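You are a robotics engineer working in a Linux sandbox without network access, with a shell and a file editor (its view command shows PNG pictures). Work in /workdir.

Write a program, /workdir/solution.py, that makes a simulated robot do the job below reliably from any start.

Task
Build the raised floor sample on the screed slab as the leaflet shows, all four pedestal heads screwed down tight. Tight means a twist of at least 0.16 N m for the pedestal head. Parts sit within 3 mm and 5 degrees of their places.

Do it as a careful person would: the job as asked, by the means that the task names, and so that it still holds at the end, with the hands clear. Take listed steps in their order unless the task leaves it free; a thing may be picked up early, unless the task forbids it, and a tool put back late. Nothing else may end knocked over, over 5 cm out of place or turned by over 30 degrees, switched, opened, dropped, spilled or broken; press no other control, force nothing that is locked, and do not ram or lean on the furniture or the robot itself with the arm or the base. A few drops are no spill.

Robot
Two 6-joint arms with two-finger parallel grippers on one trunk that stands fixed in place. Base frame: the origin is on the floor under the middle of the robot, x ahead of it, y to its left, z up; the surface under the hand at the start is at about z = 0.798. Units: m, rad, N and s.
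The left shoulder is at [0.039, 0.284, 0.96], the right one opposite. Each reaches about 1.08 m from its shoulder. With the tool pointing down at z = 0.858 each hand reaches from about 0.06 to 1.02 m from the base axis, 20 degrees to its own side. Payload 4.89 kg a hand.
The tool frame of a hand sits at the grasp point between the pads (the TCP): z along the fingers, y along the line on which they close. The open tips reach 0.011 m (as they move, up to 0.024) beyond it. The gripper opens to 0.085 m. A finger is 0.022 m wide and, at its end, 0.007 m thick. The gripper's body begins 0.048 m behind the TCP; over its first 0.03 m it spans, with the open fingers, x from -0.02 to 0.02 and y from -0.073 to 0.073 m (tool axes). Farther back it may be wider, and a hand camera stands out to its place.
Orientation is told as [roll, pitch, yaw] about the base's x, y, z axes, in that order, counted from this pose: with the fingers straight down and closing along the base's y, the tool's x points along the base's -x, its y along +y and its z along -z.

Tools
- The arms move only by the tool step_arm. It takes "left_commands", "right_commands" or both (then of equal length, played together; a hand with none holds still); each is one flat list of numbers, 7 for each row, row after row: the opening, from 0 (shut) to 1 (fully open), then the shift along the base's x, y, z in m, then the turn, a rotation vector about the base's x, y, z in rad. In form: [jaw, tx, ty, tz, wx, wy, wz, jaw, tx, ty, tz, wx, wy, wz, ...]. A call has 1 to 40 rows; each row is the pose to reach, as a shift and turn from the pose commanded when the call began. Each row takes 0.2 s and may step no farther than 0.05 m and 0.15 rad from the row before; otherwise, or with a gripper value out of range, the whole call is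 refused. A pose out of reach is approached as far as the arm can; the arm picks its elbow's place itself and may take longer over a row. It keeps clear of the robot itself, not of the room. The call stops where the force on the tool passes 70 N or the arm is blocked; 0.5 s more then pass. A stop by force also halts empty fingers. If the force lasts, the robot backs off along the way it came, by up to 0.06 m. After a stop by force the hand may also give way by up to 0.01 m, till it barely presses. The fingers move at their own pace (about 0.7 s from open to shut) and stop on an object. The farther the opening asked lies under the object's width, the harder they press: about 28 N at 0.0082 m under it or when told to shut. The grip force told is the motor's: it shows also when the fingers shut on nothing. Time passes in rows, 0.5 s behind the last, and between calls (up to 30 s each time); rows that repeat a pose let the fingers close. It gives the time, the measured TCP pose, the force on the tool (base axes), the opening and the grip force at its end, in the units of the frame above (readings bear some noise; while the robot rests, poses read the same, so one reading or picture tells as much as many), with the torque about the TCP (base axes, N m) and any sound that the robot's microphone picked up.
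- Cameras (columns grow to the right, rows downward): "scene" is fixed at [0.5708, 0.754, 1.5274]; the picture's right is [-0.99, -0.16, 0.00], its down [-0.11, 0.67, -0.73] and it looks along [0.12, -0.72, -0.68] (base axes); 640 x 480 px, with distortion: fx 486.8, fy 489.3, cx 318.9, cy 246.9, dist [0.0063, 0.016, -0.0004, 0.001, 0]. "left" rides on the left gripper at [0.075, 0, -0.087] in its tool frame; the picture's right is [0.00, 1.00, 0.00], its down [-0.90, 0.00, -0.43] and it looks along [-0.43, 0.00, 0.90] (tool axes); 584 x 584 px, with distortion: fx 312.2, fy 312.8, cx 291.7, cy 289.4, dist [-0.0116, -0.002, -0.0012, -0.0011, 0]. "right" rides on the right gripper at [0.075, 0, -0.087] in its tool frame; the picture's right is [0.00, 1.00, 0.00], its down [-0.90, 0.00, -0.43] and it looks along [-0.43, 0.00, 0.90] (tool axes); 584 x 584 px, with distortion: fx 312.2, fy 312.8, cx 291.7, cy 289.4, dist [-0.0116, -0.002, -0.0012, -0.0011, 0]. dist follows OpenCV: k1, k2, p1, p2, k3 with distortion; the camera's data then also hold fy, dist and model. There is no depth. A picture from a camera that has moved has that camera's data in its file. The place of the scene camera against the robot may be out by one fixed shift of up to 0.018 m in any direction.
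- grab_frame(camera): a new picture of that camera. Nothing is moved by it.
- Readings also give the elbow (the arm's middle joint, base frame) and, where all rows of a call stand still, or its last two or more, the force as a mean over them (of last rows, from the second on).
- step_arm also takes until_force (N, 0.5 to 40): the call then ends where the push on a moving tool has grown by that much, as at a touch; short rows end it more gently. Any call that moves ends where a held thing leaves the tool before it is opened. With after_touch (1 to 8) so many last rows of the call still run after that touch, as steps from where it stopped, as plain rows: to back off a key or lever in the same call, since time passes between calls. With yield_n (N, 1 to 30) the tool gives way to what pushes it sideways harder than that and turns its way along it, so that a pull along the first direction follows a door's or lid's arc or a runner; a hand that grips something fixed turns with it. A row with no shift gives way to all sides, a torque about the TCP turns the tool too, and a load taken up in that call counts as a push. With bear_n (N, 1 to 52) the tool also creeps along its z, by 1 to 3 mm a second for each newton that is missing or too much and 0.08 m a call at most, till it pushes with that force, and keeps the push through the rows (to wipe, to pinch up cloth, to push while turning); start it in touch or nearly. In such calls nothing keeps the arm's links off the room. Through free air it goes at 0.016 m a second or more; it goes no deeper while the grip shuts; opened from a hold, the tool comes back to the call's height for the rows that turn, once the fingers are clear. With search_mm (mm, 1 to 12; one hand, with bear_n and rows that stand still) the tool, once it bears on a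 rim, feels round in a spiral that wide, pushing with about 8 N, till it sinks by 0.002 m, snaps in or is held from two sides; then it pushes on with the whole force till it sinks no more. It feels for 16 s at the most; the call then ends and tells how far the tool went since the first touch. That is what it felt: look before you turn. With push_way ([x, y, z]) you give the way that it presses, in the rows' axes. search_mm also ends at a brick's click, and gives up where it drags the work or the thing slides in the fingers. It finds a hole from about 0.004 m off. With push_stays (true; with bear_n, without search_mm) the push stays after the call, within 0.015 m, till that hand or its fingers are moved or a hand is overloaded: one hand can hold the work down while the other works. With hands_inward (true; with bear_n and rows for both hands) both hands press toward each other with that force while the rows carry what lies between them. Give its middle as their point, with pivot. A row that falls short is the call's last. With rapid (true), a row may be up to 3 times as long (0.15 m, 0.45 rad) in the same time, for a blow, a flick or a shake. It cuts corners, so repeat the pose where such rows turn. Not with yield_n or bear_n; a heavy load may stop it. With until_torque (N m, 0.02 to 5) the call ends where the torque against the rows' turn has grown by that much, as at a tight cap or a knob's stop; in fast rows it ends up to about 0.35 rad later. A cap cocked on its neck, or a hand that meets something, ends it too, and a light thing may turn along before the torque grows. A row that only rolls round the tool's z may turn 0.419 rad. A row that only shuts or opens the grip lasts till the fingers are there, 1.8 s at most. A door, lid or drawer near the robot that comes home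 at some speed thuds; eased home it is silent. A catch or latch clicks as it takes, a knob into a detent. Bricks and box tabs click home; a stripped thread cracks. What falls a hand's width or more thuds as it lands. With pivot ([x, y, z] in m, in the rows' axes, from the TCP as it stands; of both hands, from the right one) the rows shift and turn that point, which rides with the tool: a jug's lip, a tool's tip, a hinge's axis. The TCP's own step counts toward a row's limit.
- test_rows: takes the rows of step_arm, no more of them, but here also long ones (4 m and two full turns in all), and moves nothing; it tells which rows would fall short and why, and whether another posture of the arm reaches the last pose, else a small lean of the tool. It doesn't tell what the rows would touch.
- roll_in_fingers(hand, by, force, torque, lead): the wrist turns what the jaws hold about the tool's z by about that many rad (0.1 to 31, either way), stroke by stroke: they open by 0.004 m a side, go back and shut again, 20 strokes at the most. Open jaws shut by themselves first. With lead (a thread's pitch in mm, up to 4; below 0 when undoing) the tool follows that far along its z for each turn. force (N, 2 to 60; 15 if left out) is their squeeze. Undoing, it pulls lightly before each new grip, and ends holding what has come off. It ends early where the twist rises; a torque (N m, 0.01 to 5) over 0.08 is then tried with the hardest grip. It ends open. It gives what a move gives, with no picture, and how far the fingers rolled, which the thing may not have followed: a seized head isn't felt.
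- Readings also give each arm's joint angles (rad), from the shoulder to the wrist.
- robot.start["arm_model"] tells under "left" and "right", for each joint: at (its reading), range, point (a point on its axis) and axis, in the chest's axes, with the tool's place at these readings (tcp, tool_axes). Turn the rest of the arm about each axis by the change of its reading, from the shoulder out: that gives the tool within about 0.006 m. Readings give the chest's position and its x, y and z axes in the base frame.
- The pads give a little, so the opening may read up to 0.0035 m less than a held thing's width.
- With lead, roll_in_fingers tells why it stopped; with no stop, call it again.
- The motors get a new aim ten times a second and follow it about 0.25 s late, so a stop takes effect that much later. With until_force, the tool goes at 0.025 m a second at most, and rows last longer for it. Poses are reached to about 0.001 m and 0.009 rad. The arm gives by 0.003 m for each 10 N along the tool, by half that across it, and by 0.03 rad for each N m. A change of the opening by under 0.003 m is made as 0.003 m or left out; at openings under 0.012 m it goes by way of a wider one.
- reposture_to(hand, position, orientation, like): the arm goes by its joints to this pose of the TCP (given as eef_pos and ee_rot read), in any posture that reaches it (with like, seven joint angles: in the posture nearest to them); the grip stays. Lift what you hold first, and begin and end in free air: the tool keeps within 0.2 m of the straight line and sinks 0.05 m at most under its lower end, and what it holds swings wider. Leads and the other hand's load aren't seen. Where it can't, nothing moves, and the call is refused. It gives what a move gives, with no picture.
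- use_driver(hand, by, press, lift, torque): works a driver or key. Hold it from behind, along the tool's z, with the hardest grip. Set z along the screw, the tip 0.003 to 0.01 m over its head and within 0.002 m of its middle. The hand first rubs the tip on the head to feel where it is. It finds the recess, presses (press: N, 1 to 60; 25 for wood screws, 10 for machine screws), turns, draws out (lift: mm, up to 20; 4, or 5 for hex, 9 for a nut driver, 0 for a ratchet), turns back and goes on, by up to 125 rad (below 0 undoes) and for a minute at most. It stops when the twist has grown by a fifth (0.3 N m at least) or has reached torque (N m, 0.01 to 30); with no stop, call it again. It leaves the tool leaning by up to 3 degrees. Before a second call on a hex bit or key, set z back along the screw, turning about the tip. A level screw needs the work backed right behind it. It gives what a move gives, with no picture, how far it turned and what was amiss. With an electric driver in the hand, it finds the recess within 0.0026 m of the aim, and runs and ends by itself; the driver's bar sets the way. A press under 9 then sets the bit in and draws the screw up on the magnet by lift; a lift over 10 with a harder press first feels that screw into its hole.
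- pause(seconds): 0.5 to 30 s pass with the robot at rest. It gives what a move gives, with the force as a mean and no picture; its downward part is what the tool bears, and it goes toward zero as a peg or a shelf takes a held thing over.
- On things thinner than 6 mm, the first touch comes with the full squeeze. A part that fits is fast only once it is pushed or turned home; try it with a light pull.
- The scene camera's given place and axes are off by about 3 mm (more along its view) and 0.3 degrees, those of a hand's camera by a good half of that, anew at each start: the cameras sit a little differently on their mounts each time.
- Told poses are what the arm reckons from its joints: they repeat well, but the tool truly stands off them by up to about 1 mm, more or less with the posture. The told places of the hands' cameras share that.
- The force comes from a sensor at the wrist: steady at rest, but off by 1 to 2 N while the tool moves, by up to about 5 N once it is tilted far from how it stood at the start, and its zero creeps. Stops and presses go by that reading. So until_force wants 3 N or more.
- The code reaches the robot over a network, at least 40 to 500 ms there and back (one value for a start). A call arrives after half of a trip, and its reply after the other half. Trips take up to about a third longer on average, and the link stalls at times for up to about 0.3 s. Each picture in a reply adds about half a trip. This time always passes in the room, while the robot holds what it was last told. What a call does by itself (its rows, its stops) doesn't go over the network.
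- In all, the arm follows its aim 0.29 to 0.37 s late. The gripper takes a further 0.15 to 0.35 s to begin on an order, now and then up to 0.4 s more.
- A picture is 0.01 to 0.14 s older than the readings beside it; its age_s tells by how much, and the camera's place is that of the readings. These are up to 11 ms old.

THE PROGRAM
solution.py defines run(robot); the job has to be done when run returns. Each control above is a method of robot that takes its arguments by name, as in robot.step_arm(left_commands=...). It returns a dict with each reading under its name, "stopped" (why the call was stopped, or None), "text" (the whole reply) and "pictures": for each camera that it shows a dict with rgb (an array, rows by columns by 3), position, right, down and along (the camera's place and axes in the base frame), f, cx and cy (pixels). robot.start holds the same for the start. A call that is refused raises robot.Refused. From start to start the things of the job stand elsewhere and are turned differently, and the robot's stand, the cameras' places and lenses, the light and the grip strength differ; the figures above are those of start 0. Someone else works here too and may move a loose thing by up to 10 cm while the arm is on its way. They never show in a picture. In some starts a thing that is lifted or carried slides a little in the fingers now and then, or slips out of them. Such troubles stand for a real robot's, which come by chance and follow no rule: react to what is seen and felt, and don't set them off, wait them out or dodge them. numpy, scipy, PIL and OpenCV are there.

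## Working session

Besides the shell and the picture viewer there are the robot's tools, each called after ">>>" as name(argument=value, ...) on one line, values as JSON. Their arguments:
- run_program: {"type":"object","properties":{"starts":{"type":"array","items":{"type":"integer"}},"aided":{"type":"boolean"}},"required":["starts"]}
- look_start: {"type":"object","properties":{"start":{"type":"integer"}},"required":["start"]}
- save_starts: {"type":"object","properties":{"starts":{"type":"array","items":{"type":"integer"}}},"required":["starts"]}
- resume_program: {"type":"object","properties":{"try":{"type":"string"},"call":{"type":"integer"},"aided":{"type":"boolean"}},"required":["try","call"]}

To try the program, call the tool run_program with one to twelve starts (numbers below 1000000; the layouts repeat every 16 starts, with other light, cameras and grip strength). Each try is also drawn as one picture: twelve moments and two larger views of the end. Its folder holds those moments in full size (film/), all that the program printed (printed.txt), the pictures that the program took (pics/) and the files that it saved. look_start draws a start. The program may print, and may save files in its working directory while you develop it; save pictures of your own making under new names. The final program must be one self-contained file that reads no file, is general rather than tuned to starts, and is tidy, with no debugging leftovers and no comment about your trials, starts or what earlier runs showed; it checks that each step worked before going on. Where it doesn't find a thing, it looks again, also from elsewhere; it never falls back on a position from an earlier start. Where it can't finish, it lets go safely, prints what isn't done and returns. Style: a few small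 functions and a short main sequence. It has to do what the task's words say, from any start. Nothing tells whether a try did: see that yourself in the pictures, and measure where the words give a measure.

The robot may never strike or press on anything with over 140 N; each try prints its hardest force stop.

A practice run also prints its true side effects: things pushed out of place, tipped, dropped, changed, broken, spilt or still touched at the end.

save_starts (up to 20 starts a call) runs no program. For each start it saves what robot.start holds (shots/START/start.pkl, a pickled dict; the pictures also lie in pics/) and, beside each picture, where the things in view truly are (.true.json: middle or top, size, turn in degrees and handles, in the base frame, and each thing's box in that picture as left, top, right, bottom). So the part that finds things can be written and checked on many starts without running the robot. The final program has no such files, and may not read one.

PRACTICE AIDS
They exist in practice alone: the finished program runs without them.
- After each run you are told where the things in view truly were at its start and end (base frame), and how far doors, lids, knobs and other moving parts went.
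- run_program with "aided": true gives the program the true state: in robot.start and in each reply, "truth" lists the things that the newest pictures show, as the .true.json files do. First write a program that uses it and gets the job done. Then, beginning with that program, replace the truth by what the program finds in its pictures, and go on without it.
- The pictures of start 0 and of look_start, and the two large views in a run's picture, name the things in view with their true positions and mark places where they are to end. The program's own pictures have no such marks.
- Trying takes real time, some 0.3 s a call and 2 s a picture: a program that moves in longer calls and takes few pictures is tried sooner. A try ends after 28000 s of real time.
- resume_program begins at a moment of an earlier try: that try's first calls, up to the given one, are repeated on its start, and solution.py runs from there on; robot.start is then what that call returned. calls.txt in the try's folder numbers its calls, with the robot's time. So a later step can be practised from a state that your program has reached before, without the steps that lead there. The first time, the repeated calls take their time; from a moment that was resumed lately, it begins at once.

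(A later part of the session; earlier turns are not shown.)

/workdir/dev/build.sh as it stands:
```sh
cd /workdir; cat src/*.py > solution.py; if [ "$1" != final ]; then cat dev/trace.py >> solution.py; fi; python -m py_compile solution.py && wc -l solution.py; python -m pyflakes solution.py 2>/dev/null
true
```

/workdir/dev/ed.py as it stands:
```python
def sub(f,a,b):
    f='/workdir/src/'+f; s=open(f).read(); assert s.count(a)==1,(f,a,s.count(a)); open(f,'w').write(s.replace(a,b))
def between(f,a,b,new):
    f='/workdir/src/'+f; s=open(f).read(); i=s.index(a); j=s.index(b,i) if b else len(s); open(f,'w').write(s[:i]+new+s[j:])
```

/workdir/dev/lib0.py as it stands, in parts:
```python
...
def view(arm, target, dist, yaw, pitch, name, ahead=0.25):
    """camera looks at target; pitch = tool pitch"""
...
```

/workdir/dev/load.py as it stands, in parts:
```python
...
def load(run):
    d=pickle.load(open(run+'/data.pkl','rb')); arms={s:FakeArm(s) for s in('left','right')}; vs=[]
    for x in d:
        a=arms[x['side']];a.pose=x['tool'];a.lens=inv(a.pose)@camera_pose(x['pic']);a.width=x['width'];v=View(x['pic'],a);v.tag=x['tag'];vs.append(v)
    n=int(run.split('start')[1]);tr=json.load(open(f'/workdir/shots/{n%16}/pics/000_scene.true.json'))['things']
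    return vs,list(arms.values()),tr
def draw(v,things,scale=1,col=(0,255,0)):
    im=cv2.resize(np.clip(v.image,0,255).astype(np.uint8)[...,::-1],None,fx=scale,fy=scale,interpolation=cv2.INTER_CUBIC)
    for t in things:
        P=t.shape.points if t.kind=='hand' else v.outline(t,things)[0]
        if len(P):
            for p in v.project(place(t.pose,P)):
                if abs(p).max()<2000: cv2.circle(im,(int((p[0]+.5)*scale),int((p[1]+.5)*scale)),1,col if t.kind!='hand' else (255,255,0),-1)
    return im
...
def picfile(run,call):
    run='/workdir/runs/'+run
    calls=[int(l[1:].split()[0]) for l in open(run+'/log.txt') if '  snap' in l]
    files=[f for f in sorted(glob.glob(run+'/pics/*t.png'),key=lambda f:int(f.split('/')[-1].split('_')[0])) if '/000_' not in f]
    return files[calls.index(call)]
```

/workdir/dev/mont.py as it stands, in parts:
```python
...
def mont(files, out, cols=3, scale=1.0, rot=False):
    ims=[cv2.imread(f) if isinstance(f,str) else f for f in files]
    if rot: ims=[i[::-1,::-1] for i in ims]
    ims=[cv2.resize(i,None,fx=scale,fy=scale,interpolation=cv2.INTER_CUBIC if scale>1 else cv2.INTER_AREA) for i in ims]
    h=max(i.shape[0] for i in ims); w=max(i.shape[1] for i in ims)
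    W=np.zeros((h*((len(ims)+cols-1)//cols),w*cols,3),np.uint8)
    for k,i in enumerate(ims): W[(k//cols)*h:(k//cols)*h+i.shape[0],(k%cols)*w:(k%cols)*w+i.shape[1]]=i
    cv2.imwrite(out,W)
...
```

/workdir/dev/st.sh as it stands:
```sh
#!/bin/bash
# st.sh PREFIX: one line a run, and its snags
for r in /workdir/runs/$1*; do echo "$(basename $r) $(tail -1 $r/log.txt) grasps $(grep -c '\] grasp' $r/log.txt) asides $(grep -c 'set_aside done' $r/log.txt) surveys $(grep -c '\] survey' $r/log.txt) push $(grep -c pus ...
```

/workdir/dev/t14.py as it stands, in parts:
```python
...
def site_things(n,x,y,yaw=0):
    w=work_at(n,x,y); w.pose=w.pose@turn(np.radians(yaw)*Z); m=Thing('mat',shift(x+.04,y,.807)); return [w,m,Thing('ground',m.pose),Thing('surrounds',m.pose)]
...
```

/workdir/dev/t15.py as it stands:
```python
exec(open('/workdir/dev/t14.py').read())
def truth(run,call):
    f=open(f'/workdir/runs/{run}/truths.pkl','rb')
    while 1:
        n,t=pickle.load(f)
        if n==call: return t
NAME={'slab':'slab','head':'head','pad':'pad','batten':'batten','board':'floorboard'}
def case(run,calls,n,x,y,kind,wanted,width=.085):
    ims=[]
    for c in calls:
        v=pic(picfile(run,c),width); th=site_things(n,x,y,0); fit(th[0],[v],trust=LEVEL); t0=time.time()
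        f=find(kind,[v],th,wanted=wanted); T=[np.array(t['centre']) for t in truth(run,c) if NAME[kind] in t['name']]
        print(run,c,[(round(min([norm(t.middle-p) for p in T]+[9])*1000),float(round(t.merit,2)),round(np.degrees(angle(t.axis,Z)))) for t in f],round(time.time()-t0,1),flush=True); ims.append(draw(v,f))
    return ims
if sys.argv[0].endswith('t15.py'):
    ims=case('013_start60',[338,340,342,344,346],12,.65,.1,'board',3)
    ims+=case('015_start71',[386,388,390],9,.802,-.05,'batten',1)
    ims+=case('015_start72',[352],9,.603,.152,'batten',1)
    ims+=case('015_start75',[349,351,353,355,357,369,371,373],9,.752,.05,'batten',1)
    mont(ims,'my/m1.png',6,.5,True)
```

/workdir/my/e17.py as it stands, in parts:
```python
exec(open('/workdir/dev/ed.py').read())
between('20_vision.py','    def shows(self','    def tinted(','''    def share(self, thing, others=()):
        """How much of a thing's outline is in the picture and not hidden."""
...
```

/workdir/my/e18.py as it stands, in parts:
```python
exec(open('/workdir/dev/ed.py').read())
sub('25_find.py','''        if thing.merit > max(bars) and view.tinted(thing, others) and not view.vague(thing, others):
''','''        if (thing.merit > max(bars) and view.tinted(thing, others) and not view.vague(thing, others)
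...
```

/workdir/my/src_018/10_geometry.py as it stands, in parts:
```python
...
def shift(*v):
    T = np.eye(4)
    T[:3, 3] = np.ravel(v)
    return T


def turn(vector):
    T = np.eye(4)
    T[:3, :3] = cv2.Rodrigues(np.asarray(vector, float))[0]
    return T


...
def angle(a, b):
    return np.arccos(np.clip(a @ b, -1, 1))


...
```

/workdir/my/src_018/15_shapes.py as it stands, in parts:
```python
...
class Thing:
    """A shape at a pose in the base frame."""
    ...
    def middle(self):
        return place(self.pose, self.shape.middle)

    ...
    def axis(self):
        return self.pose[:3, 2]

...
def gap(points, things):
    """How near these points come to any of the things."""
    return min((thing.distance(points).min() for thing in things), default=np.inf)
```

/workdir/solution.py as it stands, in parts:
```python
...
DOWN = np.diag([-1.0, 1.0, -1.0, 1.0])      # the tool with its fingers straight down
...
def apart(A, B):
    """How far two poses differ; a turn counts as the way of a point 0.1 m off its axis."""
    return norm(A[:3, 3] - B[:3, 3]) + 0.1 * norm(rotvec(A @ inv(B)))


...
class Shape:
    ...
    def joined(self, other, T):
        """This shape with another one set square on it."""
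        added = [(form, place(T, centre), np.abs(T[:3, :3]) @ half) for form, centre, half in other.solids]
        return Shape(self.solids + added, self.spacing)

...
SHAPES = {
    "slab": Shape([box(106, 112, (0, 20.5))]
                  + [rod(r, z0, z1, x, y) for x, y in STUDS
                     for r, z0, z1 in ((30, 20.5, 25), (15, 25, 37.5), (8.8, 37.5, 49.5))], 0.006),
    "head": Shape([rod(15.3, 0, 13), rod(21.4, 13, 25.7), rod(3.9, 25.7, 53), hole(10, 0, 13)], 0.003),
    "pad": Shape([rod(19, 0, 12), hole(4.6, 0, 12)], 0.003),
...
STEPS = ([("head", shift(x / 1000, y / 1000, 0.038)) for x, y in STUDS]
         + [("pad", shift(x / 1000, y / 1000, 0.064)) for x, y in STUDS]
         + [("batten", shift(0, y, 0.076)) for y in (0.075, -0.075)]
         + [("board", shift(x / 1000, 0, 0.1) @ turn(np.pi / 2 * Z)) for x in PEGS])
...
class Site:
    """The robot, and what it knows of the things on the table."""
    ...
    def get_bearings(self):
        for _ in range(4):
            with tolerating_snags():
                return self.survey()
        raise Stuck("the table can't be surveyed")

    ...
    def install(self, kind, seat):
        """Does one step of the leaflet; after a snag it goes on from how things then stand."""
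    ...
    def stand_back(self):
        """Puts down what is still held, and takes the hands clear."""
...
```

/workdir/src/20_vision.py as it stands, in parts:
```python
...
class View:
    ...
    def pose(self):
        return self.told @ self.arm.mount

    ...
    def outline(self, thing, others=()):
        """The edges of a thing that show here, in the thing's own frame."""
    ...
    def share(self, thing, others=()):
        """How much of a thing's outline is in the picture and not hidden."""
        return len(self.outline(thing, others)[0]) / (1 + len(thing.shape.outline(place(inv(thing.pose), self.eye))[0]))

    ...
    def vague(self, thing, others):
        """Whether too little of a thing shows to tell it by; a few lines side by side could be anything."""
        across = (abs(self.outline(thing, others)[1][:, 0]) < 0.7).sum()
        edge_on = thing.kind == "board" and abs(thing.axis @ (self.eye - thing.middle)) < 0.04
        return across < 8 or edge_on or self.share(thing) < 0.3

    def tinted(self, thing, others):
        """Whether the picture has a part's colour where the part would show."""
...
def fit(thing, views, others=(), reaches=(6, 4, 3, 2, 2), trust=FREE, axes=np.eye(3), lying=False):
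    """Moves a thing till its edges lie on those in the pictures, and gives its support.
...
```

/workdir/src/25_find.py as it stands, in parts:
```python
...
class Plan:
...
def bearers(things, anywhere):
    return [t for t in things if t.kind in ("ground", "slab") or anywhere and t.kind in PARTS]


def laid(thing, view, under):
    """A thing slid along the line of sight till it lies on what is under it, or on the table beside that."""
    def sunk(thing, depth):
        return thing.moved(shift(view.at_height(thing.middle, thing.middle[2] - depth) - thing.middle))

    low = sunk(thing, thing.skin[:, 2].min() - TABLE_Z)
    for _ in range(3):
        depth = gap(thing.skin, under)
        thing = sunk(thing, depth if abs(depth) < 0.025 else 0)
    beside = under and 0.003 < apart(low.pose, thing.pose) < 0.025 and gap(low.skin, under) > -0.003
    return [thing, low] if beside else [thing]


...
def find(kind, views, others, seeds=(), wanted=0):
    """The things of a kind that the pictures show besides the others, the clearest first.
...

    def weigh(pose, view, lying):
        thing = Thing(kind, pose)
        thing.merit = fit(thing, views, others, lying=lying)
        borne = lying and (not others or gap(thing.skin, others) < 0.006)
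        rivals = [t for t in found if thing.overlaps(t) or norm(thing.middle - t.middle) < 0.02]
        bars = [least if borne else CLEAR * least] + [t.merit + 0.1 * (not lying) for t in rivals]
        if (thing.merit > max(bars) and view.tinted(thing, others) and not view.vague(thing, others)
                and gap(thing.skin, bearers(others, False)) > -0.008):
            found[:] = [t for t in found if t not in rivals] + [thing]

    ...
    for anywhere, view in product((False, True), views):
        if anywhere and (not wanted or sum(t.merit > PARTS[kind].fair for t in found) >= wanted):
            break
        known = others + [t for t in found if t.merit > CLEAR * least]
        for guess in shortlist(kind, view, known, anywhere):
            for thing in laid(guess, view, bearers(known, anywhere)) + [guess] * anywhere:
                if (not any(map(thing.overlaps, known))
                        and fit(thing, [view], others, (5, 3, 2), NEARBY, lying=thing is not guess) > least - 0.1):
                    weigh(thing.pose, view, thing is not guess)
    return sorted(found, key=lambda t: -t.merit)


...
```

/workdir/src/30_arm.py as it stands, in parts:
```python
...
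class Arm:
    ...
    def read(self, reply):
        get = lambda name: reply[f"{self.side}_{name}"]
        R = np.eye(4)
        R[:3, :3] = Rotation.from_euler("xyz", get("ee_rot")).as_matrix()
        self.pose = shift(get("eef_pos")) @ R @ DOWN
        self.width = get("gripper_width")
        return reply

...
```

```bash
cd /workdir; cat > my/q7.py <<'E'
exec(open('/workdir/dev/t16.py').read())
ims=[]
for c in (309,372,374,376,378,380):
    v=pic(picfile('019_start97',c),.061 if c==374 else .085); th=site_things(14,.7522,.0508,0)
    t=Thing('board',shift(.9007,.3555,.8263)@turn(np.radians(10)*Z)@turn(np.pi/2*X)@shift(0,0,-.0075))
    t2=Thing('board',shift(.9007,.3555,.8263)@turn(np.radians(100)*Z)@turn(np.pi/2*X)@shift(0,0,-.0075))
    m=[fit(x,[v],th,lying=True) for x in (t,t2)]; t=(t,t2)[np.argmax(m)]
    print(c,np.round(m,2),t.middle.round(3),t.axis.round(2),'edge',round(t.axis@(v.eye-t.middle),3),'across',(abs(v.outline(t,th)[1][:,0])<.7).sum(),round(v.share(t),2))
    ims.append(draw(v,[t],1))
mont(ims,'my/m1.png',3,.8,True)
E
python my/q7.py
```

```text
309 [-0.27  0.6 ] [0.9   0.353 0.826] [ 0.99  0.17 -0.  ] edge 0.007 across 38 0.99
372 [-0.14  0.72] [0.897 0.356 0.826] [0.98 0.17 0.01] edge -0.148 across 50 0.96
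374 [-0.1   0.94] [0.9   0.359 0.826] [ 0.99  0.17 -0.  ] edge -0.001 across 5 0.92
376 [-0.17  0.5 ] [0.898 0.356 0.826] [0.99 0.17 0.  ] edge -0.065 across 38 0.99
378 [-0.17  0.67] [0.9   0.353 0.826] [ 0.99  0.17 -0.  ] edge -0.008 across 38 0.99
380 [-0.19  0.48] [0.901 0.357 0.826] [0.98 0.17 0.06] edge -0.021 across 38 0.99
```

View /workdir/my/m1.png

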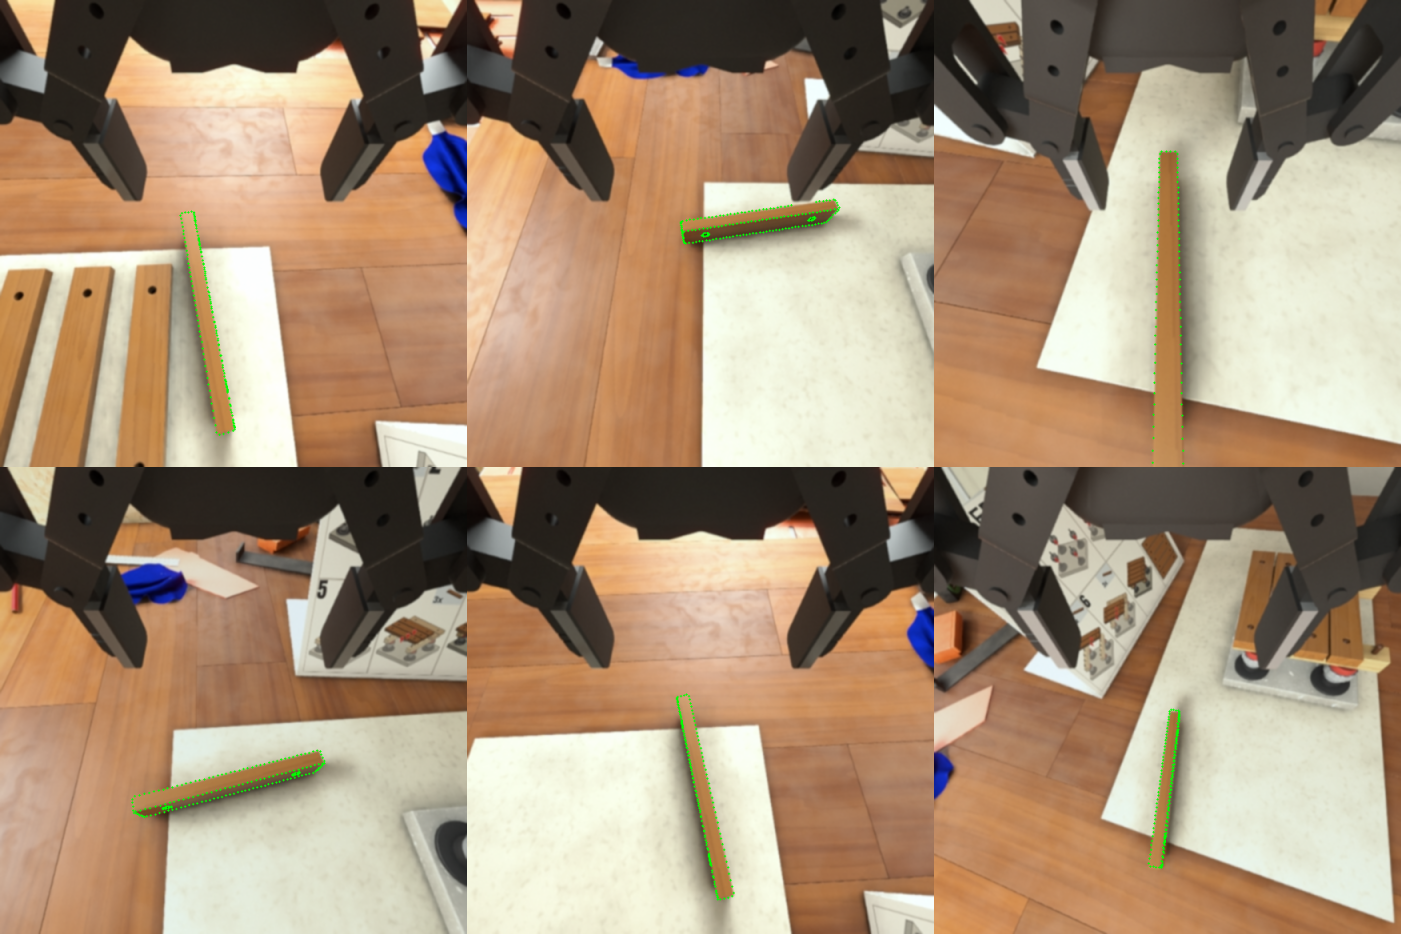

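```bash
cd /workdir; cat > my/e19.py <<'E'
exec(open('/workdir/dev/ed.py').read())
sub('20_vision.py','''        return across < 8 or edge_on or self.share(thing) < 0.3
''','''        return across < 8 or self.share(thing) < 0.3 or edge_on and abs(thing.pose[2, 1]) < 0.95
''')
sub('25_find.py','''    def weigh(pose, view, lying):
''','''    def weigh(pose, view, lying, new=False):
''')
sub('25_find.py','''and not view.vague(thing, others)
''','''and not (new and view.vague(thing, others))
''')
sub('25_find.py','''weigh(thing.pose, view, thing is not guess)''','''weigh(thing.pose, view, thing is not guess, new=True)''')
E
python my/e19.py; bash dev/build.sh; cat > my/q8.py <<'E'
exec(open('/workdir/dev/t16.py').read())
for c in (307,309,370,372,374,376,378,380):
    v=pic(picfile('019_start97',c),.061 if c in(370,374) else .085); th=site_things(14 if c>320 else 10,.7522,.0508,0)
    t2=Thing('board',shift(.9007,.3555,.8263)@turn(np.radians(100)*Z)@turn(np.pi/2*X)@shift(0,0,-.0075))
    for seeds in ([],[t2]):
        print(c,len(seeds),[(t.middle.round(3).tolist(),float(round(t.merit,2)),round(np.degrees(angle(t.axis,Z)))) for t in find('board',[v],th,seeds,wanted=1 if c>320 else 5) if c>320 or t.middle[2]>.816])
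E
python my/q8.py; python my/q2.py | head -3
```

```text
1584 solution.py
307 0 []
307 1 [([0.898, 0.356, 0.826], 0.54, 89)]
309 0 []
309 1 [([0.9, 0.353, 0.826], 0.6, 90)]
370 0 [([0.736, 0.419, 0.829], 0.51, 81)]
370 1 [([0.896, 0.355, 0.826], 0.79, 90)]
372 0 [([0.897, 0.356, 0.826], 0.74, 90), ([0.749, 0.438, 0.831], 0.46, 90)]
372 1 [([0.897, 0.356, 0.826], 0.72, 90)]
374 0 []
374 1 [([0.9, 0.359, 0.826], 0.94, 90)]
376 0 []
376 1 [([0.898, 0.356, 0.826], 0.5, 90)]
378 0 []
378 1 [([0.9, 0.353, 0.826], 0.67, 90)]
380 0 [([0.901, 0.359, 0.827], 0.72, 86)]
380 1 [([0.901, 0.359, 0.827], 0.72, 86)]
742 []
744 []
746 []
```

>>> run_program(starts=[97])

```text
start 97: the program ran to its end; ended at 1102 s after 369 calls; force stops 0; side effects: none; picture: runs/020_start97/film.png
truly, at the start (base frame, m): rubber pad middle [0.59, -0.258, 0.809], turned 111.0 degrees; rubber pad middle [0.765, -0.337, 0.811], turned 147.0 degrees; rubber pad middle [0.591, -0.163, 0.81], turned 32.0 degrees; rubber pad middle [0.843, -0.285, 0.813], turned -45.0 degrees; pegged batten middle [0.752, -0.106, 0.826], turned -90.0 degrees; pegged batten middle [0.752, -0.162, 0.826], turned -90.0 degrees; drilled floorboard middle [0.637, 0.302, 0.814], turned -90.0 degrees; drilled floorboard middle [0.706, 0.302, 0.814], turned -90.0 degrees; drilled floorboard middle [0.775, 0.302, 0.814], turned -90.0 degrees; drilled floorboard middle [0.844, 0.302, 0.814], turned -90.0 degrees; drilled floorboard middle [0.936, 0.369, 0.814], turned 101.0 degrees; pedestal head middle [0.704, -0.235, 0.829], turned 25.0 degrees; pedestal head middle [0.94, -0.194, 0.829], turned 129.0 degrees; pedestal head middle [0.962, -0.269, 0.829], turned -40.0 degrees; pedestal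 head middle [0.958, 0.051, 0.829], turned -102.0 degrees; screed slab middle [0.752, 0.05, 0.832], turned -90.0 degrees
truly, at the end (base frame, m): rubber pad middle [0.814, 0.126, 0.877], turned 112.0 degrees; rubber pad middle [0.688, -0.024, 0.877], turned 161.0 degrees; rubber pad middle [0.689, 0.125, 0.877], turned -44.0 degrees; pegged batten middle [0.753, 0.125, 0.903], turned -90.0 degrees; pegged batten middle [0.752, -0.025, 0.903], turned -90.0 degrees; drilled floorboard middle [0.668, 0.051, 0.915], turned -90.0 degrees; drilled floorboard middle [0.711, 0.05, 0.915], turned -91.0 degrees; drilled floorboard middle [0.794, 0.05, 0.915], turned -90.0 degrees; drilled floorboard middle [0.752, 0.05, 0.915], turned -91.0 degrees; drilled floorboard middle [0.837, 0.05, 0.915], turned 89.0 degrees; pedestal head middle [0.689, -0.024, 0.872], turned -85.0 degrees; pedestal head middle [0.815, 0.125, 0.872], turned 101.0 degrees; pedestal head middle [0.689, 0.126, 0.872], turned -30.0 degrees; screed slab middle [0.752, 0.05, 0.832], turned -90.0 degrees
The floor sample is built.
```

```bash
cd /workdir; bash dev/st.sh 020
```

```text
020_start97 [369 t1102] END cpu 90 grasps 23 asides 4 surveys 1 push 0 pin 0 notheld 4 
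```

```bash
cd /workdir; sed -n '366,371p' runs/019_start97/calls.txt | cut -c1-150; cat > dev/resume.py <<'E'

# ======== development only: goes on from a step of an earlier try
def _resumed(robot):
    import pickle
    start = dict(robot.pause(seconds=0.5))
    start['arm_model'] = pickle.load(open('/workdir/shots/%d/start.pkl' % LAYOUT, 'rb'))['arm_model']
    start['pictures'] = {s: robot.grab_frame(camera=s)['pictures'][s] for s in ('left', 'right')}
    robot.start = start
    site = Site(robot)
    site.work = Thing('slab', shift(SX, SY, .807))
    for k, seat in STEPS[:DONE]:
        site.work.shape = site.work.shape.joined(SHAPES[k], seat); site.left_over[k] -= 1
    mat = Thing('mat', shift(SX + .04, SY, .807)); site.fixed = [mat, Thing('ground', mat.pose), Thing('surrounds', mat.pose)]
    for a in site.arms:
        a.start = shift(.52, .22 * np.sign(a.base[1]), 1.12) @ DOWN
        if apart(a.pose, a.home) > .05: site.arm = a
    try:
        site.get_bearings()
        for kind, seat in STEPS[DONE:]:
            site.install(kind, seat)
        print('built')
    except Stuck as e: print(e)
    site.stand_back()
_run = _resumed
E
bash dev/build.sh; cat dev/resume.py >> solution.py; echo "LAYOUT, SX, SY, DONE = 1, .7522, .0508, 14" >> solution.py
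```

```text
366 1101.5 s step_arm
367 1102.9 s step_arm
368 1103.0 s grab_frame
369 1106.9 s step_arm
370 1107.0 s grab_frame
371 1110.1 s step_arm
1584 solution.py
```

>>> resume_program(try="019_start97", call=368)

```text
start 97: the program ran to its end; ended at 1434 s after 156 calls; force stops 0; side effects: none; picture: runs/021_start97/film.png
truly, at the start (base frame, m): rubber pad middle [0.59, -0.258, 0.809], turned 111.0 degrees; rubber pad middle [0.765, -0.337, 0.811], turned 147.0 degrees; rubber pad middle [0.591, -0.163, 0.81], turned 32.0 degrees; rubber pad middle [0.843, -0.285, 0.813], turned -45.0 degrees; pegged batten middle [0.752, -0.106, 0.826], turned -90.0 degrees; pegged batten middle [0.752, -0.162, 0.826], turned -90.0 degrees; drilled floorboard middle [0.637, 0.302, 0.814], turned -90.0 degrees; drilled floorboard middle [0.706, 0.302, 0.814], turned -90.0 degrees; drilled floorboard middle [0.775, 0.302, 0.814], turned -90.0 degrees; drilled floorboard middle [0.844, 0.302, 0.814], turned -90.0 degrees; drilled floorboard middle [0.936, 0.369, 0.814], turned 101.0 degrees; pedestal head middle [0.704, -0.235, 0.829], turned 25.0 degrees; pedestal head middle [0.94, -0.194, 0.829], turned 129.0 degrees; pedestal head middle [0.962, -0.269, 0.829], turned -40.0 degrees; pedestal head middle [0.958, 0.051, 0.829], turned -102.0 degrees; screed slab middle [0.752, 0.05, 0.832], turned -90.0 degrees
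truly, at the end (base frame, m): rubber pad middle [0.813, 0.126, 0.877], turned 123.0 degrees; rubber pad middle [0.689, -0.024, 0.877], turned 162.0 degrees; rubber pad middle [0.688, 0.125, 0.877], turned -45.0 degrees; pegged batten middle [0.75, 0.126, 0.903], turned -90.0 degrees; pegged batten middle [0.752, -0.024, 0.903], turned -90.0 degrees; drilled floorboard middle [0.751, 0.05, 0.915], turned -89.0 degrees; drilled floorboard middle [0.709, 0.051, 0.915], turned -89.0 degrees; drilled floorboard middle [0.835, 0.052, 0.915], turned -89.0 degrees; drilled floorboard middle [0.793, 0.052, 0.915], turned -89.0 degrees; drilled floorboard middle [0.667, 0.051, 0.915], turned 91.0 degrees; pedestal head middle [0.689, -0.025, 0.872], turned -72.0 degrees; pedestal head middle [0.814, 0.126, 0.872], turned -8.0 degrees; pedestal head middle [0.688, 0.125, 0.872], turned -159.0 degrees; screed slab middle [0.751, 0.05, 0.832], turned -90.0 degrees
Snag: the board has slipped out
built
```

```bash
cd /workdir; ls -d runs/021*; grep -vE "  snap" runs/021*/log.txt | tr -d "'" | cut -c1-170 | head -50
```

```text
runs/021_start97
[1 t1104]    pause right {seconds: 0.5} [419.0, -520.7, 1099.5] F [1.0, 1.0, 0.0] w 0.0468 None []
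[28 t1141] survey slab [750.6, 50.0, 805.0] {board: 1} (21.8s)
[28 t1141] choose board right cost 17.0 at [1023.0, -185.7, 944.2] tilt 91 lean 24 slant -0.01 open 0.061 hold [-25.6, -32.1, 7.5]  (0.1s)
[30 t1165] look {board: 1} lost 1 sharp [board 0.44] (2.0s)
[30 t1165] choose board right cost 1.2 at [1057.0, -158.1, 963.7] tilt 45 lean 45 slant 0.02 open 0.055 hold [0.0, 0.0, 30.3]  (0.2s)
[32 t1170] look {} lost 1 sharp [] (1.7s)
[34 t1173] look {} lost 0 sharp [] (2.0s)
[36 t1179] look {} lost 0 sharp [] (1.8s)
[38 t1186] look {} lost 0 sharp [] (2.0s)
[64 t1229] survey slab [750.4, 48.9, 805.7] {board: 1} (10.1s)
[64 t1229] choose board left cost 16.0 at [898.0, 354.0, 826.4] tilt 90 lean 0 slant 0.01 open 0.061 hold [21.0, 33.0, 7.5]  (0.3s)
[67 t1247] look {board: 1} lost 0 sharp [board 0.96] (1.4s)
[67 t1247] choose board left cost 14.8 at [900.5, 355.9, 822.8] tilt 89 lean 1 slant -0.02 open 0.061 hold [21.0, 33.0, 7.5]  (0.3s)
[69 t1254]    step_arm left {until_force: 5} [904.8, 335.6, 856.4] F [0.3, -0.7, -0.1] w 0.0612 None []
[70 t1256] grasp w 0.0148 off [0.2, -0.2, 0.6] (0.0s)
[72 t1258] find_held 0.94 in tool [21.2, -0.6, 30.9] axis [ 0.   -1.    0.01] w 0.0148 (0.0s)
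[72 t1258] set_on NOT AS HELD (0.0s)
[74 t1266] find_held 0.93 in tool [20.6, -0.4, 37.3] axis [-0.   -1.    0.01] w 0.0148 (0.0s)
[76 t1268] find_held 0.85 in tool [20.5, -0.4, 38.5] axis [-0.   -1.    0.01] w 0.0148 (0.0s)
[77 t1273]    step_arm left {until_force: 5} [536.1, -103.5, 843.9] F [-0.1, -0.7, -2.6] w 0.0148 stopped in row 13 (left hand): the force on the tool changed by as much 
[79 t1276] set_aside done (0.5s)
[79 t1276] choose board left cost 17.2 at [513.0, -80.3, 815.1] tilt 52 lean 38 slant -0.62 open 0.061 hold [21.0, 33.0, 7.5]  (1.5s)
[81 t1279] look {board: 1} lost 0 sharp [board 0.78] (0.4s)
[81 t1279] choose board left cost 0.9 at [523.4, -78.9, 805.4] tilt 0 lean 0 slant 0.00 open 0.055 hold [0.0, 0.0, 30.3]  (0.2s)
[83 t1283] look {board: 1} lost 0 sharp [board 0.94] (0.3s)
[83 t1283] choose board left cost 0.5 at [522.9, -78.6, 805.4] tilt 0 lean 0 slant -0.00 open 0.055 hold [0.0, 0.0, 30.3]  (0.1s)
[85 t1288]    step_arm left {until_force: 5} [522.8, -77.7, 828.1] F [0.2, -0.9, 0.6] w 0.0553 None []
[86 t1291] grasp w 0.0389 off [-0.1, 0.9, 0.0] (0.0s)
[88 t1292] find_held 0.81 in tool [-1.2, -0.5, 24.4] axis [-0.   -0.01 -1.  ] w 0.0389 (0.0s)
[90 t1296] find_held 0.94 in tool [-1.5, -0.6, 23.3] axis [ 0.01  0.01 -1.  ] w 0.0389 (0.0s)
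[90 t1296] measure_work False -0.05 [750.4, 48.9, 805.7] yaw 0.88 (0.1s)
[90 t1296] set_on NOT AS HELD (0.3s)
[92 t1301] find_held 0.85 in tool [-1.2, -0.6, 24.5] axis [-0.01  0.   -1.  ] w 0.0389 (0.0s)
[93 t1305]    step_arm left {until_force: 5} [519.1, -158.6, 828.4] F [0.3, -0.6, 0.0] w 0.0389 stopped in row 11 (left hand): the force on the tool changed by as much as
[95 t1308] set_aside done (0.2s)
[121 t1348] survey slab [751.6, 48.3, 806.5] {board: 1} (21.7s)
[121 t1348] choose board right cost 1.4 at [523.0, -165.0, 805.3] tilt 0 lean 0 slant 0.00 open 0.055 hold [0.0, 0.0, 30.3]  (0.4s)
[123 t1371] look {board: 1} lost 0 sharp [board 0.91] (0.2s)
[123 t1371] choose board right cost 0.5 at [522.7, -164.2, 805.4] tilt 0 lean 0 slant -0.00 open 0.055 hold [0.0, 0.0, 30.3]  (0.2s)
[125 t1377]    step_arm right {until_force: 5} [523.1, -164.2, 828.2] F [1.2, 1.3, -0.3] w 0.0553 None []
[126 t1379] grasp w 0.0392 off [0.2, -0.1, 0.1] (0.0s)
[128 t1380] find_held 0.72 in tool [-1.6, -2.5, 25.5] axis [-0.01 -0.   -1.  ] w 0.0392 (0.2s)
[129 t1382]    step_arm right {} [528.6, -158.5, 968.2] F [1.4, 0.7, -0.8] w 0.0 stopped in row 5 (right hand): the held thing left the tool; the commanded pose is now th
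[130 t1384]    pause right {seconds: 1} [528.4, -158.7, 968.3] F [1.3, 0.5, -0.6] w 0.0 None []
[131 t1385] SNAG in go the board has slipped out
[132 t1385] measure_work True 0.59 [754.2, 50.2, 806.9] yaw 0.86 (0.1s)
[132 t1385] find_seated NOTHING (0.0s)
[134 t1388] measure_work True 0.42 [752.9, 49.3, 807.4] yaw 1.00 (0.3s)
[134 t1388] find_seated NOTHING (0.0s)
[136 t1392] measure_work True 0.38 [752.9, 49.2, 806.9] yaw 0.99 (0.4s)
```

```bash
cd /workdir; grep -vE "  snap" runs/021*/log.txt | tr -d "'" | cut -c1-150 | tail -n +51 | head -30; cat > my/e20.py <<'E'
exec(open('/workdir/dev/ed.py').read())
between('25_find.py','        borne = lying and','        rivals =','''        borne = lying and (not others or gap(thing.skin, bearers(others, True)) < 0.006)
''')
between('25_find.py','        if (thing.merit > max(bars)','            found[:] =','''        if (thing.merit > max(bars) and possible(thing, others) and view.tinted(thing, others)
                and not (new and view.vague(thing, others))):
''')
sub('25_find.py','''def laid(thing''','''def possible(thing, others):
    """Whether a part could be there: not sunk into the ground or the work, nor among the surrounds."""
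    return (gap(thing.skin, bearers(others, False)) > -0.008
            and gap(thing.middle, [t for t in others if t.kind == "surrounds"]) > 0)


def laid(thing''')
E
python my/e20.py; bash dev/build.sh; sed -n '/^def find(/,/^def find_held/p' src/25_find.py
```

```text
[136 t1392] find_seated NOTHING (0.1s)
[136 t1392] inspect height None (1.1s)
[138 t1397] look {board: 1} lost 0 sharp [] (0.2s)
[138 t1397] choose board right cost 1.6 at [514.1, -167.5, 805.5] tilt 0 lean 0 slant -0.00 open 0.055 hold [0.0, 0.0, 30.3]  (0.3s)
[140 t1400] look {board: 1} lost 0 sharp [board 0.77] (0.2s)
[140 t1400] choose board right cost 0.6 at [516.5, -166.1, 808.0] tilt 2 lean 2 slant -0.01 open 0.055 hold [0.0, 0.0, 30.3]  (0.2s)
[142 t1406]    step_arm right {until_force: 5} [515.9, -165.2, 830.8] F [1.2, 0.8, -0.4] w 0.0547 None []
[143 t1408] grasp w 0.0392 off [-0.5, 0.1, 0.3] (0.0s)
[145 t1409] find_held 0.64 in tool [-1.9, -2.5, 28.1] axis [ 0.04 -0.   -1.  ] w 0.0392 (0.3s)
[147 t1414] find_held 0.84 in tool [-1.9, -2.3, 27.2] axis [ 0.03 -0.   -1.  ] w 0.0392 (0.0s)
[147 t1414] measure_work True 0.55 [754.1, 48.8, 806.6] yaw 0.02 (0.1s)
[148 t1417]    step_arm right {until_force: 5} [667.1, 49.0, 954.6] F [1.0, 1.2, 0.2] w 0.0392 stopped in row 8 (right hand): the force on the tool ch
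[149 t1419]    step_arm right {bear_n: 6, push_way: [0, 0, -1]} [667.1, 48.9, 954.5] F [0.7, 1.2, 4.7] w 0.0392 None []
[150 t1424]    step_arm right {bear_n: 6, push_way: [0, 0, -1], search_mm: 4} [666.1, 47.5, 944.1] F [1.5, 1.0, 0.3] w 0.0392 stopped in row 6 (right 
[151 t1424] find_held 0.94 in tool [-2.4, -2.5, 26.3] axis [ 0.02  0.   -1.  ] w 0.0392 (0.0s)
[151 t1424] measure_work True 0.82 [754.2, 49.6, 806.4] yaw 1.10 (0.1s)
[151 t1424] misfit board [1.3, 5.6] (0.0s)
[153 t1427] set_on done (0.5s)
[154 t1427] measure_work True 0.87 [754.3, 49.9, 806.7] yaw 1.18 (0.1s)
[154 t1427] find_seated 0.87 (0.0s)
[154 t1427] inspect height 0.4 (0.2s)
[154 t1427] install ======== board {head: 0, pad: 0, batten: 0, board: 0}  (51.5s)
[156 t1434] END cpu 74
1590 solution.py
def find(kind, views, others, seeds=(), wanted=0):
    """The things of a kind that the pictures show besides the others, the clearest first.

    If fewer than wanted lie about in the usual ways, they are also sought tilted and on top of things."""
    found, least = [], PARTS[kind].least if kind in PARTS else 0.35

    def weigh(pose, view, lying, new=False):
        thing = Thing(kind, pose)
        thing.merit = fit(thing, views, others, lying=lying)
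        borne = lying and (not others or gap(thing.skin, bearers(others, True)) < 0.006)
        rivals = [t for t in found if thing.overlaps(t) or norm(thing.middle - t.middle) < 0.02]
        bars = [least if borne else CLEAR * least] + [t.merit + 0.1 * (not lying) for t in rivals]
        if (thing.merit > max(bars) and possible(thing, others) and view.tinted(thing, others)
                and not (new and view.vague(thing, others))):
            found[:] = [t for t in found if t not in rivals] + [thing]

    for seed in seeds:
        for thing in [seed] + laid(seed, views[0], bearers(others, False)):
            weigh(thing.pose, views[0], True)
        weigh(seed.pose, views[0], False)
    for anywhere, view in product((False, True), views):
        if anywhere and (not wanted or sum(t.merit > PARTS[kind].fair for t in found) >= wanted):
            break
        known = others + [t for t in found if t.merit > CLEAR * least]
        for guess in shortlist(kind, view, known, anywhere):
            for thing in laid(guess, view, bearers(known, anywhere)) + [guess] * anywhere:
                if (not any(map(thing.overlaps, known))
                        and fit(thing, [view], others, (5, 3, 2), NEARBY, lying=thing is not guess) > least - 0.1):
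                    weigh(thing.pose, view, thing is not guess, new=True)
    return sorted(found, key=lambda t: -t.merit)


def find_held(part, view, others):
```

```bash
cd /workdir; grep -h "SNAG.*slipped" runs/0{09,10,12,13,14,17,18,19}*/log.txt | sed 's/.*the \(.*\) has.*/\1/' | sort | uniq -c; grep -cE "choose batten.*tilt (8|9)[0-9]" runs/01[3-9]*/log.txt | grep -v ":0"; for r in 015_start71 015_start72 015_start75; do grep -E "ARRANGED batten|slipped|install.*batten|install.*pad" runs/$r/log.txt | tail -3 | cut -c1-120; grep "survey slab" runs/$r/log.txt | head -1 | cut -c1-70; done
```

```text
      1 batten
      6 board
      2 pad
runs/015_start75/log.txt:1
runs/016_start77/log.txt:2
runs/016_start82/log.txt:2
[372 t1174] install ======== batten {'head': 0, 'pad': 0, 'batten': 1, 'board': 5} empty next seat batten 0.03 (5.4s)
[383 t1201] SNAG in fetch ARRANGED batten at [836.1, -133.2, 918.0]
[898 t2604] SNAG in install the batten won't go on
[49 t89] survey slab [801.7, -50.7, 807.0] {'batten': 2, 'board': 5, '
[326 t1077] SNAG in fetch the batten has slipped out
[345 t1123] SNAG in fetch ARRANGED batten at [721.0, 242.1, 943.5]
[802 t2349] SNAG in install the batten won't go on
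[49 t89] survey slab [602.0, 150.4, 807.0] {'batten': 2, 'board': 5, '
[330 t1025] install ======== batten {'head': 0, 'pad': 0, 'batten': 1, 'board': 5} empty next seat batten 0.16 (6.5s)
[341 t1048] SNAG in fetch ARRANGED batten at [588.5, 174.3, 958.1]
[873 t3075] SNAG in install the batten won't go on
[49 t81] survey slab [752.7, 49.5, 807.0] {'batten': 2, 'board': 5, 'p
```

```bash
cd /workdir; for r in 016_start77 016_start82; do n=$(grep -nE "choose batten.*tilt (8|9)[0-9]" runs/$r/log.txt | head -1 | cut -d: -f1); tail -n +$n runs/$r/log.txt | grep -E "choose|grasp|SNAG|set_aside|install" | head -9 | tr -d "'" | cut -c1-150; echo; done; grep -E "^\[38[2-5]" runs/015_start71/log.txt | cut -c1-100;  grep -E "^\[34[4-7]" runs/015_start72/log.txt | cut -c1-100; grep -E "^\[36[3-9]" runs/015_start75/log.txt | cut -c1-100
```

```text
[978 t2855] choose batten left cost 9.0 at [520.9, 80.2, 811.0] tilt 90 lean 30 slant -0.00 open 0.024 hold [0.0, 16.9, 47.7]  (0.2s)
[980 t2857] choose batten left cost 8.3 at [520.5, 80.0, 810.4] tilt 90 lean 30 slant -0.00 open 0.024 hold [0.0, 16.9, 47.7]  err [0.5, 0.0, -0.6] ti
[983 t2866] grasp w 0.0079 off [0.1, -0.1, 0.7] (0.0s)
[991 t2891] set_aside done (0.4s)
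[991 t2891] choose batten right cost 1.3 at [540.7, -159.5, 816.0] tilt 0 lean 0 slant -0.01 open 0.042 hold [0.0, 0.0, 28.0]  (0.4s)
[995 t2904] choose batten right cost 0.4 at [540.8, -160.5, 816.2] tilt 0 lean 0 slant -0.00 open 0.042 hold [0.0, 0.0, 28.0]  err [-0.2, -0.5, -0.8] 
[998 t2913] grasp w 0.0259 off [-0.2, 0.3, 0.0] (0.0s)
[1007 t2931] install ======== batten {head: 0, pad: 0, batten: 0, board: 5} empty next seat board -0.02 (154.4s)
[1007 t2931] choose board left cost 2.4 at [661.7, 326.3, 813.6] tilt 0 lean 12 slant 0.00 open 0.055 hold [-22.4, 0.0, 26.0]  (2.1s)

[1174 t2581] choose batten left cost 9.5 at [752.3, 151.8, 834.4] tilt 90 lean 40 slant 0.00 open 0.024 hold [0.0, 14.9, 50.5]  (0.2s)
[1177 t2603] choose batten left cost 8.1 at [752.4, 152.6, 834.6] tilt 89 lean 39 slant -0.00 open 0.024 hold [0.0, 14.9, 50.5]  err [1.4, -0.4, -0.4]
[1180 t2610] grasp w 0.008 off [-0.4, -0.1, 0.3] (0.0s)
[1188 t2629] set_aside done (0.4s)
[1188 t2629] choose batten right cost 1.3 at [520.2, -158.7, 816.0] tilt 0 lean 0 slant -0.01 open 0.042 hold [0.0, 0.0, 28.0]  (0.3s)
[1192 t2640] choose batten right cost 0.4 at [519.9, -160.0, 816.5] tilt 0 lean 0 slant -0.00 open 0.042 hold [0.0, 0.0, 28.0]  err [-0.1, -1.0, -0.5]
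[1195 t2648] grasp w 0.0258 off [0.4, 0.0, -0.1] (0.0s)
[1204 t2663] install ======== batten {head: 0, pad: 0, batten: 0, board: 5} empty next seat board 0.00 (18.2s)
[1204 t2663] choose board right cost 1.3 at [622.4, 215.4, 813.9] tilt 0 lean 0 slant -0.00 open 0.055 hold [0.0, 0.0, 24.3]  (2.0s)

[383 t1201] SNAG in fetch ARRANGED batten at [836.1, -133.2, 918.0]
[384 t1201]   snap right [807.4, -202.2, 1056.9]
[384 t1201] measure_work True 0.63 [801.2, -49.9, 806.8] yaw 0.42 err [-0.8, 0.1, -0.2] tilt 0/0 (0.
[384 t1201] find_seated NOTHING (0.0s)
[345 t1123] SNAG in fetch ARRANGED batten at [721.0, 242.1, 943.5]
[346 t1123]   snap left [686.6, 175.8, 1081.7]
[346 t1123] measure_work True 0.73 [603.2, 151.6, 807.2] yaw 1.02 (0.1s)
[346 t1123] find_seated NOTHING (0.0s)
[363 t1139]   snap left [595.0, 271.1, 1001.2]
[363 t1139] measure_work True 0.78 [752.5, 48.1, 807.3] yaw -0.28 err [1.5, -1.9, 0.3] tilt 0/0 (0.1
[363 t1139] find_seated NOTHING (0.0s)
[365 t1142]   snap left [640.4, 45.3, 1060.0]
[365 t1142] measure_work True 0.64 [751.9, 49.8, 808.3] yaw -0.15 err [0.9, -0.2, 1.3] tilt 0/0 (0.2
[365 t1142] find_seated NOTHING (0.1s)
[367 t1146]   snap left [718.0, -39.7, 1103.3]
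[367 t1146] measure_work True 0.69 [752.3, 50.3, 807.3] yaw -0.02 err [1.3, 0.3, 0.3] tilt 0/0 (0.3s
[367 t1146] find_seated NOTHING (0.1s)
[367 t1146] inspect height None (0.8s)
[369 t1150]   snap left [558.9, 208.7, 1136.3]
[369 t1150] look {'board': 5} lost 1 sharp [] (37.9s)
```

```bash
cd /workdir; sed -i 's/for kind, seat in STEPS\[DONE:\]:/for kind, seat in STEPS[DONE:DONE + 1]:/' dev/resume.py; cat > dev/rs.sh <<'E'
cd /workdir; bash dev/build.sh; cat dev/resume.py >> solution.py; echo "LAYOUT, SX, SY, DONE = $1" >> solution.py
E
bash dev/rs.sh "11, .752, .05, 9"
```

```text
1590 solution.py
```

>>> resume_program(try="015_start75", call=369)

```text
start 75: the program ran to its end; ended at 1532 s after 216 calls; force stops 0; side effects: none; picture: runs/022_start75/film.png
truly, at the start (base frame, m): rubber pad middle [0.792, -0.284, 0.813], turned 77.0 degrees; rubber pad middle [0.929, -0.322, 0.813], turned -109.0 degrees; rubber pad middle [0.922, -0.017, 0.813], turned -14.0 degrees; rubber pad middle [0.861, -0.3, 0.813], turned -116.0 degrees; pegged batten middle [0.752, -0.106, 0.826], turned -90.0 degrees; pegged batten middle [0.801, -0.165, 0.826], turned 84.0 degrees; drilled floorboard middle [0.607, 0.193, 0.814], turned -94.0 degrees; drilled floorboard middle [0.706, 0.302, 0.814], turned -90.0 degrees; drilled floorboard middle [0.775, 0.302, 0.814], turned -90.0 degrees; drilled floorboard middle [0.844, 0.302, 0.814], turned -90.0 degrees; drilled floorboard middle [0.949, 0.208, 0.814], turned -84.0 degrees; pedestal head middle [0.599, 0.049, 0.829], turned -104.0 degrees; pedestal head middle [0.959, -0.255, 0.829], turned -138.0 degrees; pedestal head middle [0.596, -0.166, 0.82], turned -168.0 degrees; pedestal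 head middle [0.953, -0.093, 0.829], turned -146.0 degrees; screed slab middle [0.752, 0.05, 0.832], turned -90.0 degrees
truly, at the end (base frame, m): rubber pad middle [0.814, -0.025, 0.877], turned 76.0 degrees; rubber pad middle [0.688, -0.025, 0.877], turned -99.0 degrees; rubber pad middle [0.814, 0.125, 0.877], turned -18.0 degrees; rubber pad middle [0.688, 0.125, 0.877], turned -148.0 degrees; pegged batten middle [0.525, 0.142, 0.811], turned 15.0 degrees; pegged batten middle [0.752, 0.125, 0.903], turned 90.0 degrees; drilled floorboard middle [0.597, 0.193, 0.813], turned -90.0 degrees; drilled floorboard middle [0.706, 0.302, 0.814], turned -90.0 degrees; drilled floorboard middle [0.775, 0.302, 0.814], turned -90.0 degrees; drilled floorboard middle [0.844, 0.302, 0.814], turned -90.0 degrees; drilled floorboard middle [0.949, 0.208, 0.814], turned -84.0 degrees; pedestal head middle [0.814, -0.025, 0.872], turned -20.0 degrees; pedestal head middle [0.689, 0.125, 0.872], turned -76.0 degrees; pedestal head middle [0.688, -0.025, 0.872], turned 120.0 degrees; pedestal head middle [0.815, 0.125, 0.872], turned -50.0 degrees; screed slab middle [0.751, 0.05, 0.832], turned -90.0 degrees
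Snag: the left arm didn't get there
Snag: the slab isn't to be seen
Snag: the left arm didn't get there
Snag: the slab isn't to be seen
Snag: the left arm didn't get there
Snag: the slab isn't to be seen
Snag: the slab isn't to be seen
Snag: the left arm didn't get there
Snag: the slab isn't to be seen
Snag: the left arm didn't get there
the batten won't go on
```

```bash
cd /workdir; grep -E "survey|look|choose|grasp|SNAG|set_aside|install" runs/022*/log.txt | tr -d "'" | cut -c1-150 | head -30
```

```text
[28 t1182] survey slab [754.1, 50.2, 804.7] {batten: 1, board: 5} (46.5s)
[28 t1182] choose batten left cost 4.8 at [341.4, -324.1, 880.8] tilt 75 lean 75 slant 0.70 open 0.042 hold [20.0, 0.0, 28.0]  (0.7s)
[31 t1225] SNAG in go the left arm didnt get there
[61 t1266] SNAG in survey the slab isnt to be seen
[66 t1274] choose batten left cost 4.8 at [341.4, -324.1, 880.8] tilt 75 lean 75 slant 0.70 open 0.042 hold [20.0, 0.0, 28.0]  (0.6s)
[69 t1288] SNAG in go the left arm didnt get there
[99 t1329] SNAG in survey the slab isnt to be seen
[104 t1337] choose batten left cost 4.8 at [341.4, -324.1, 880.8] tilt 75 lean 75 slant 0.70 open 0.042 hold [20.0, 0.0, 28.0]  (0.6s)
[107 t1352] SNAG in go the left arm didnt get there
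[137 t1392] SNAG in survey the slab isnt to be seen
[168 t1438] SNAG in survey the slab isnt to be seen
[173 t1446] choose batten left cost 4.8 at [341.4, -324.1, 880.8] tilt 75 lean 75 slant 0.70 open 0.042 hold [20.0, 0.0, 28.0]  (0.6s)
[176 t1460] SNAG in go the left arm didnt get there
[206 t1502] SNAG in survey the slab isnt to be seen
[211 t1510] choose batten left cost 4.8 at [341.4, -324.1, 880.8] tilt 75 lean 75 slant 0.70 open 0.042 hold [20.0, 0.0, 28.0]  (0.6s)
[214 t1525] SNAG in go the left arm didnt get there
```

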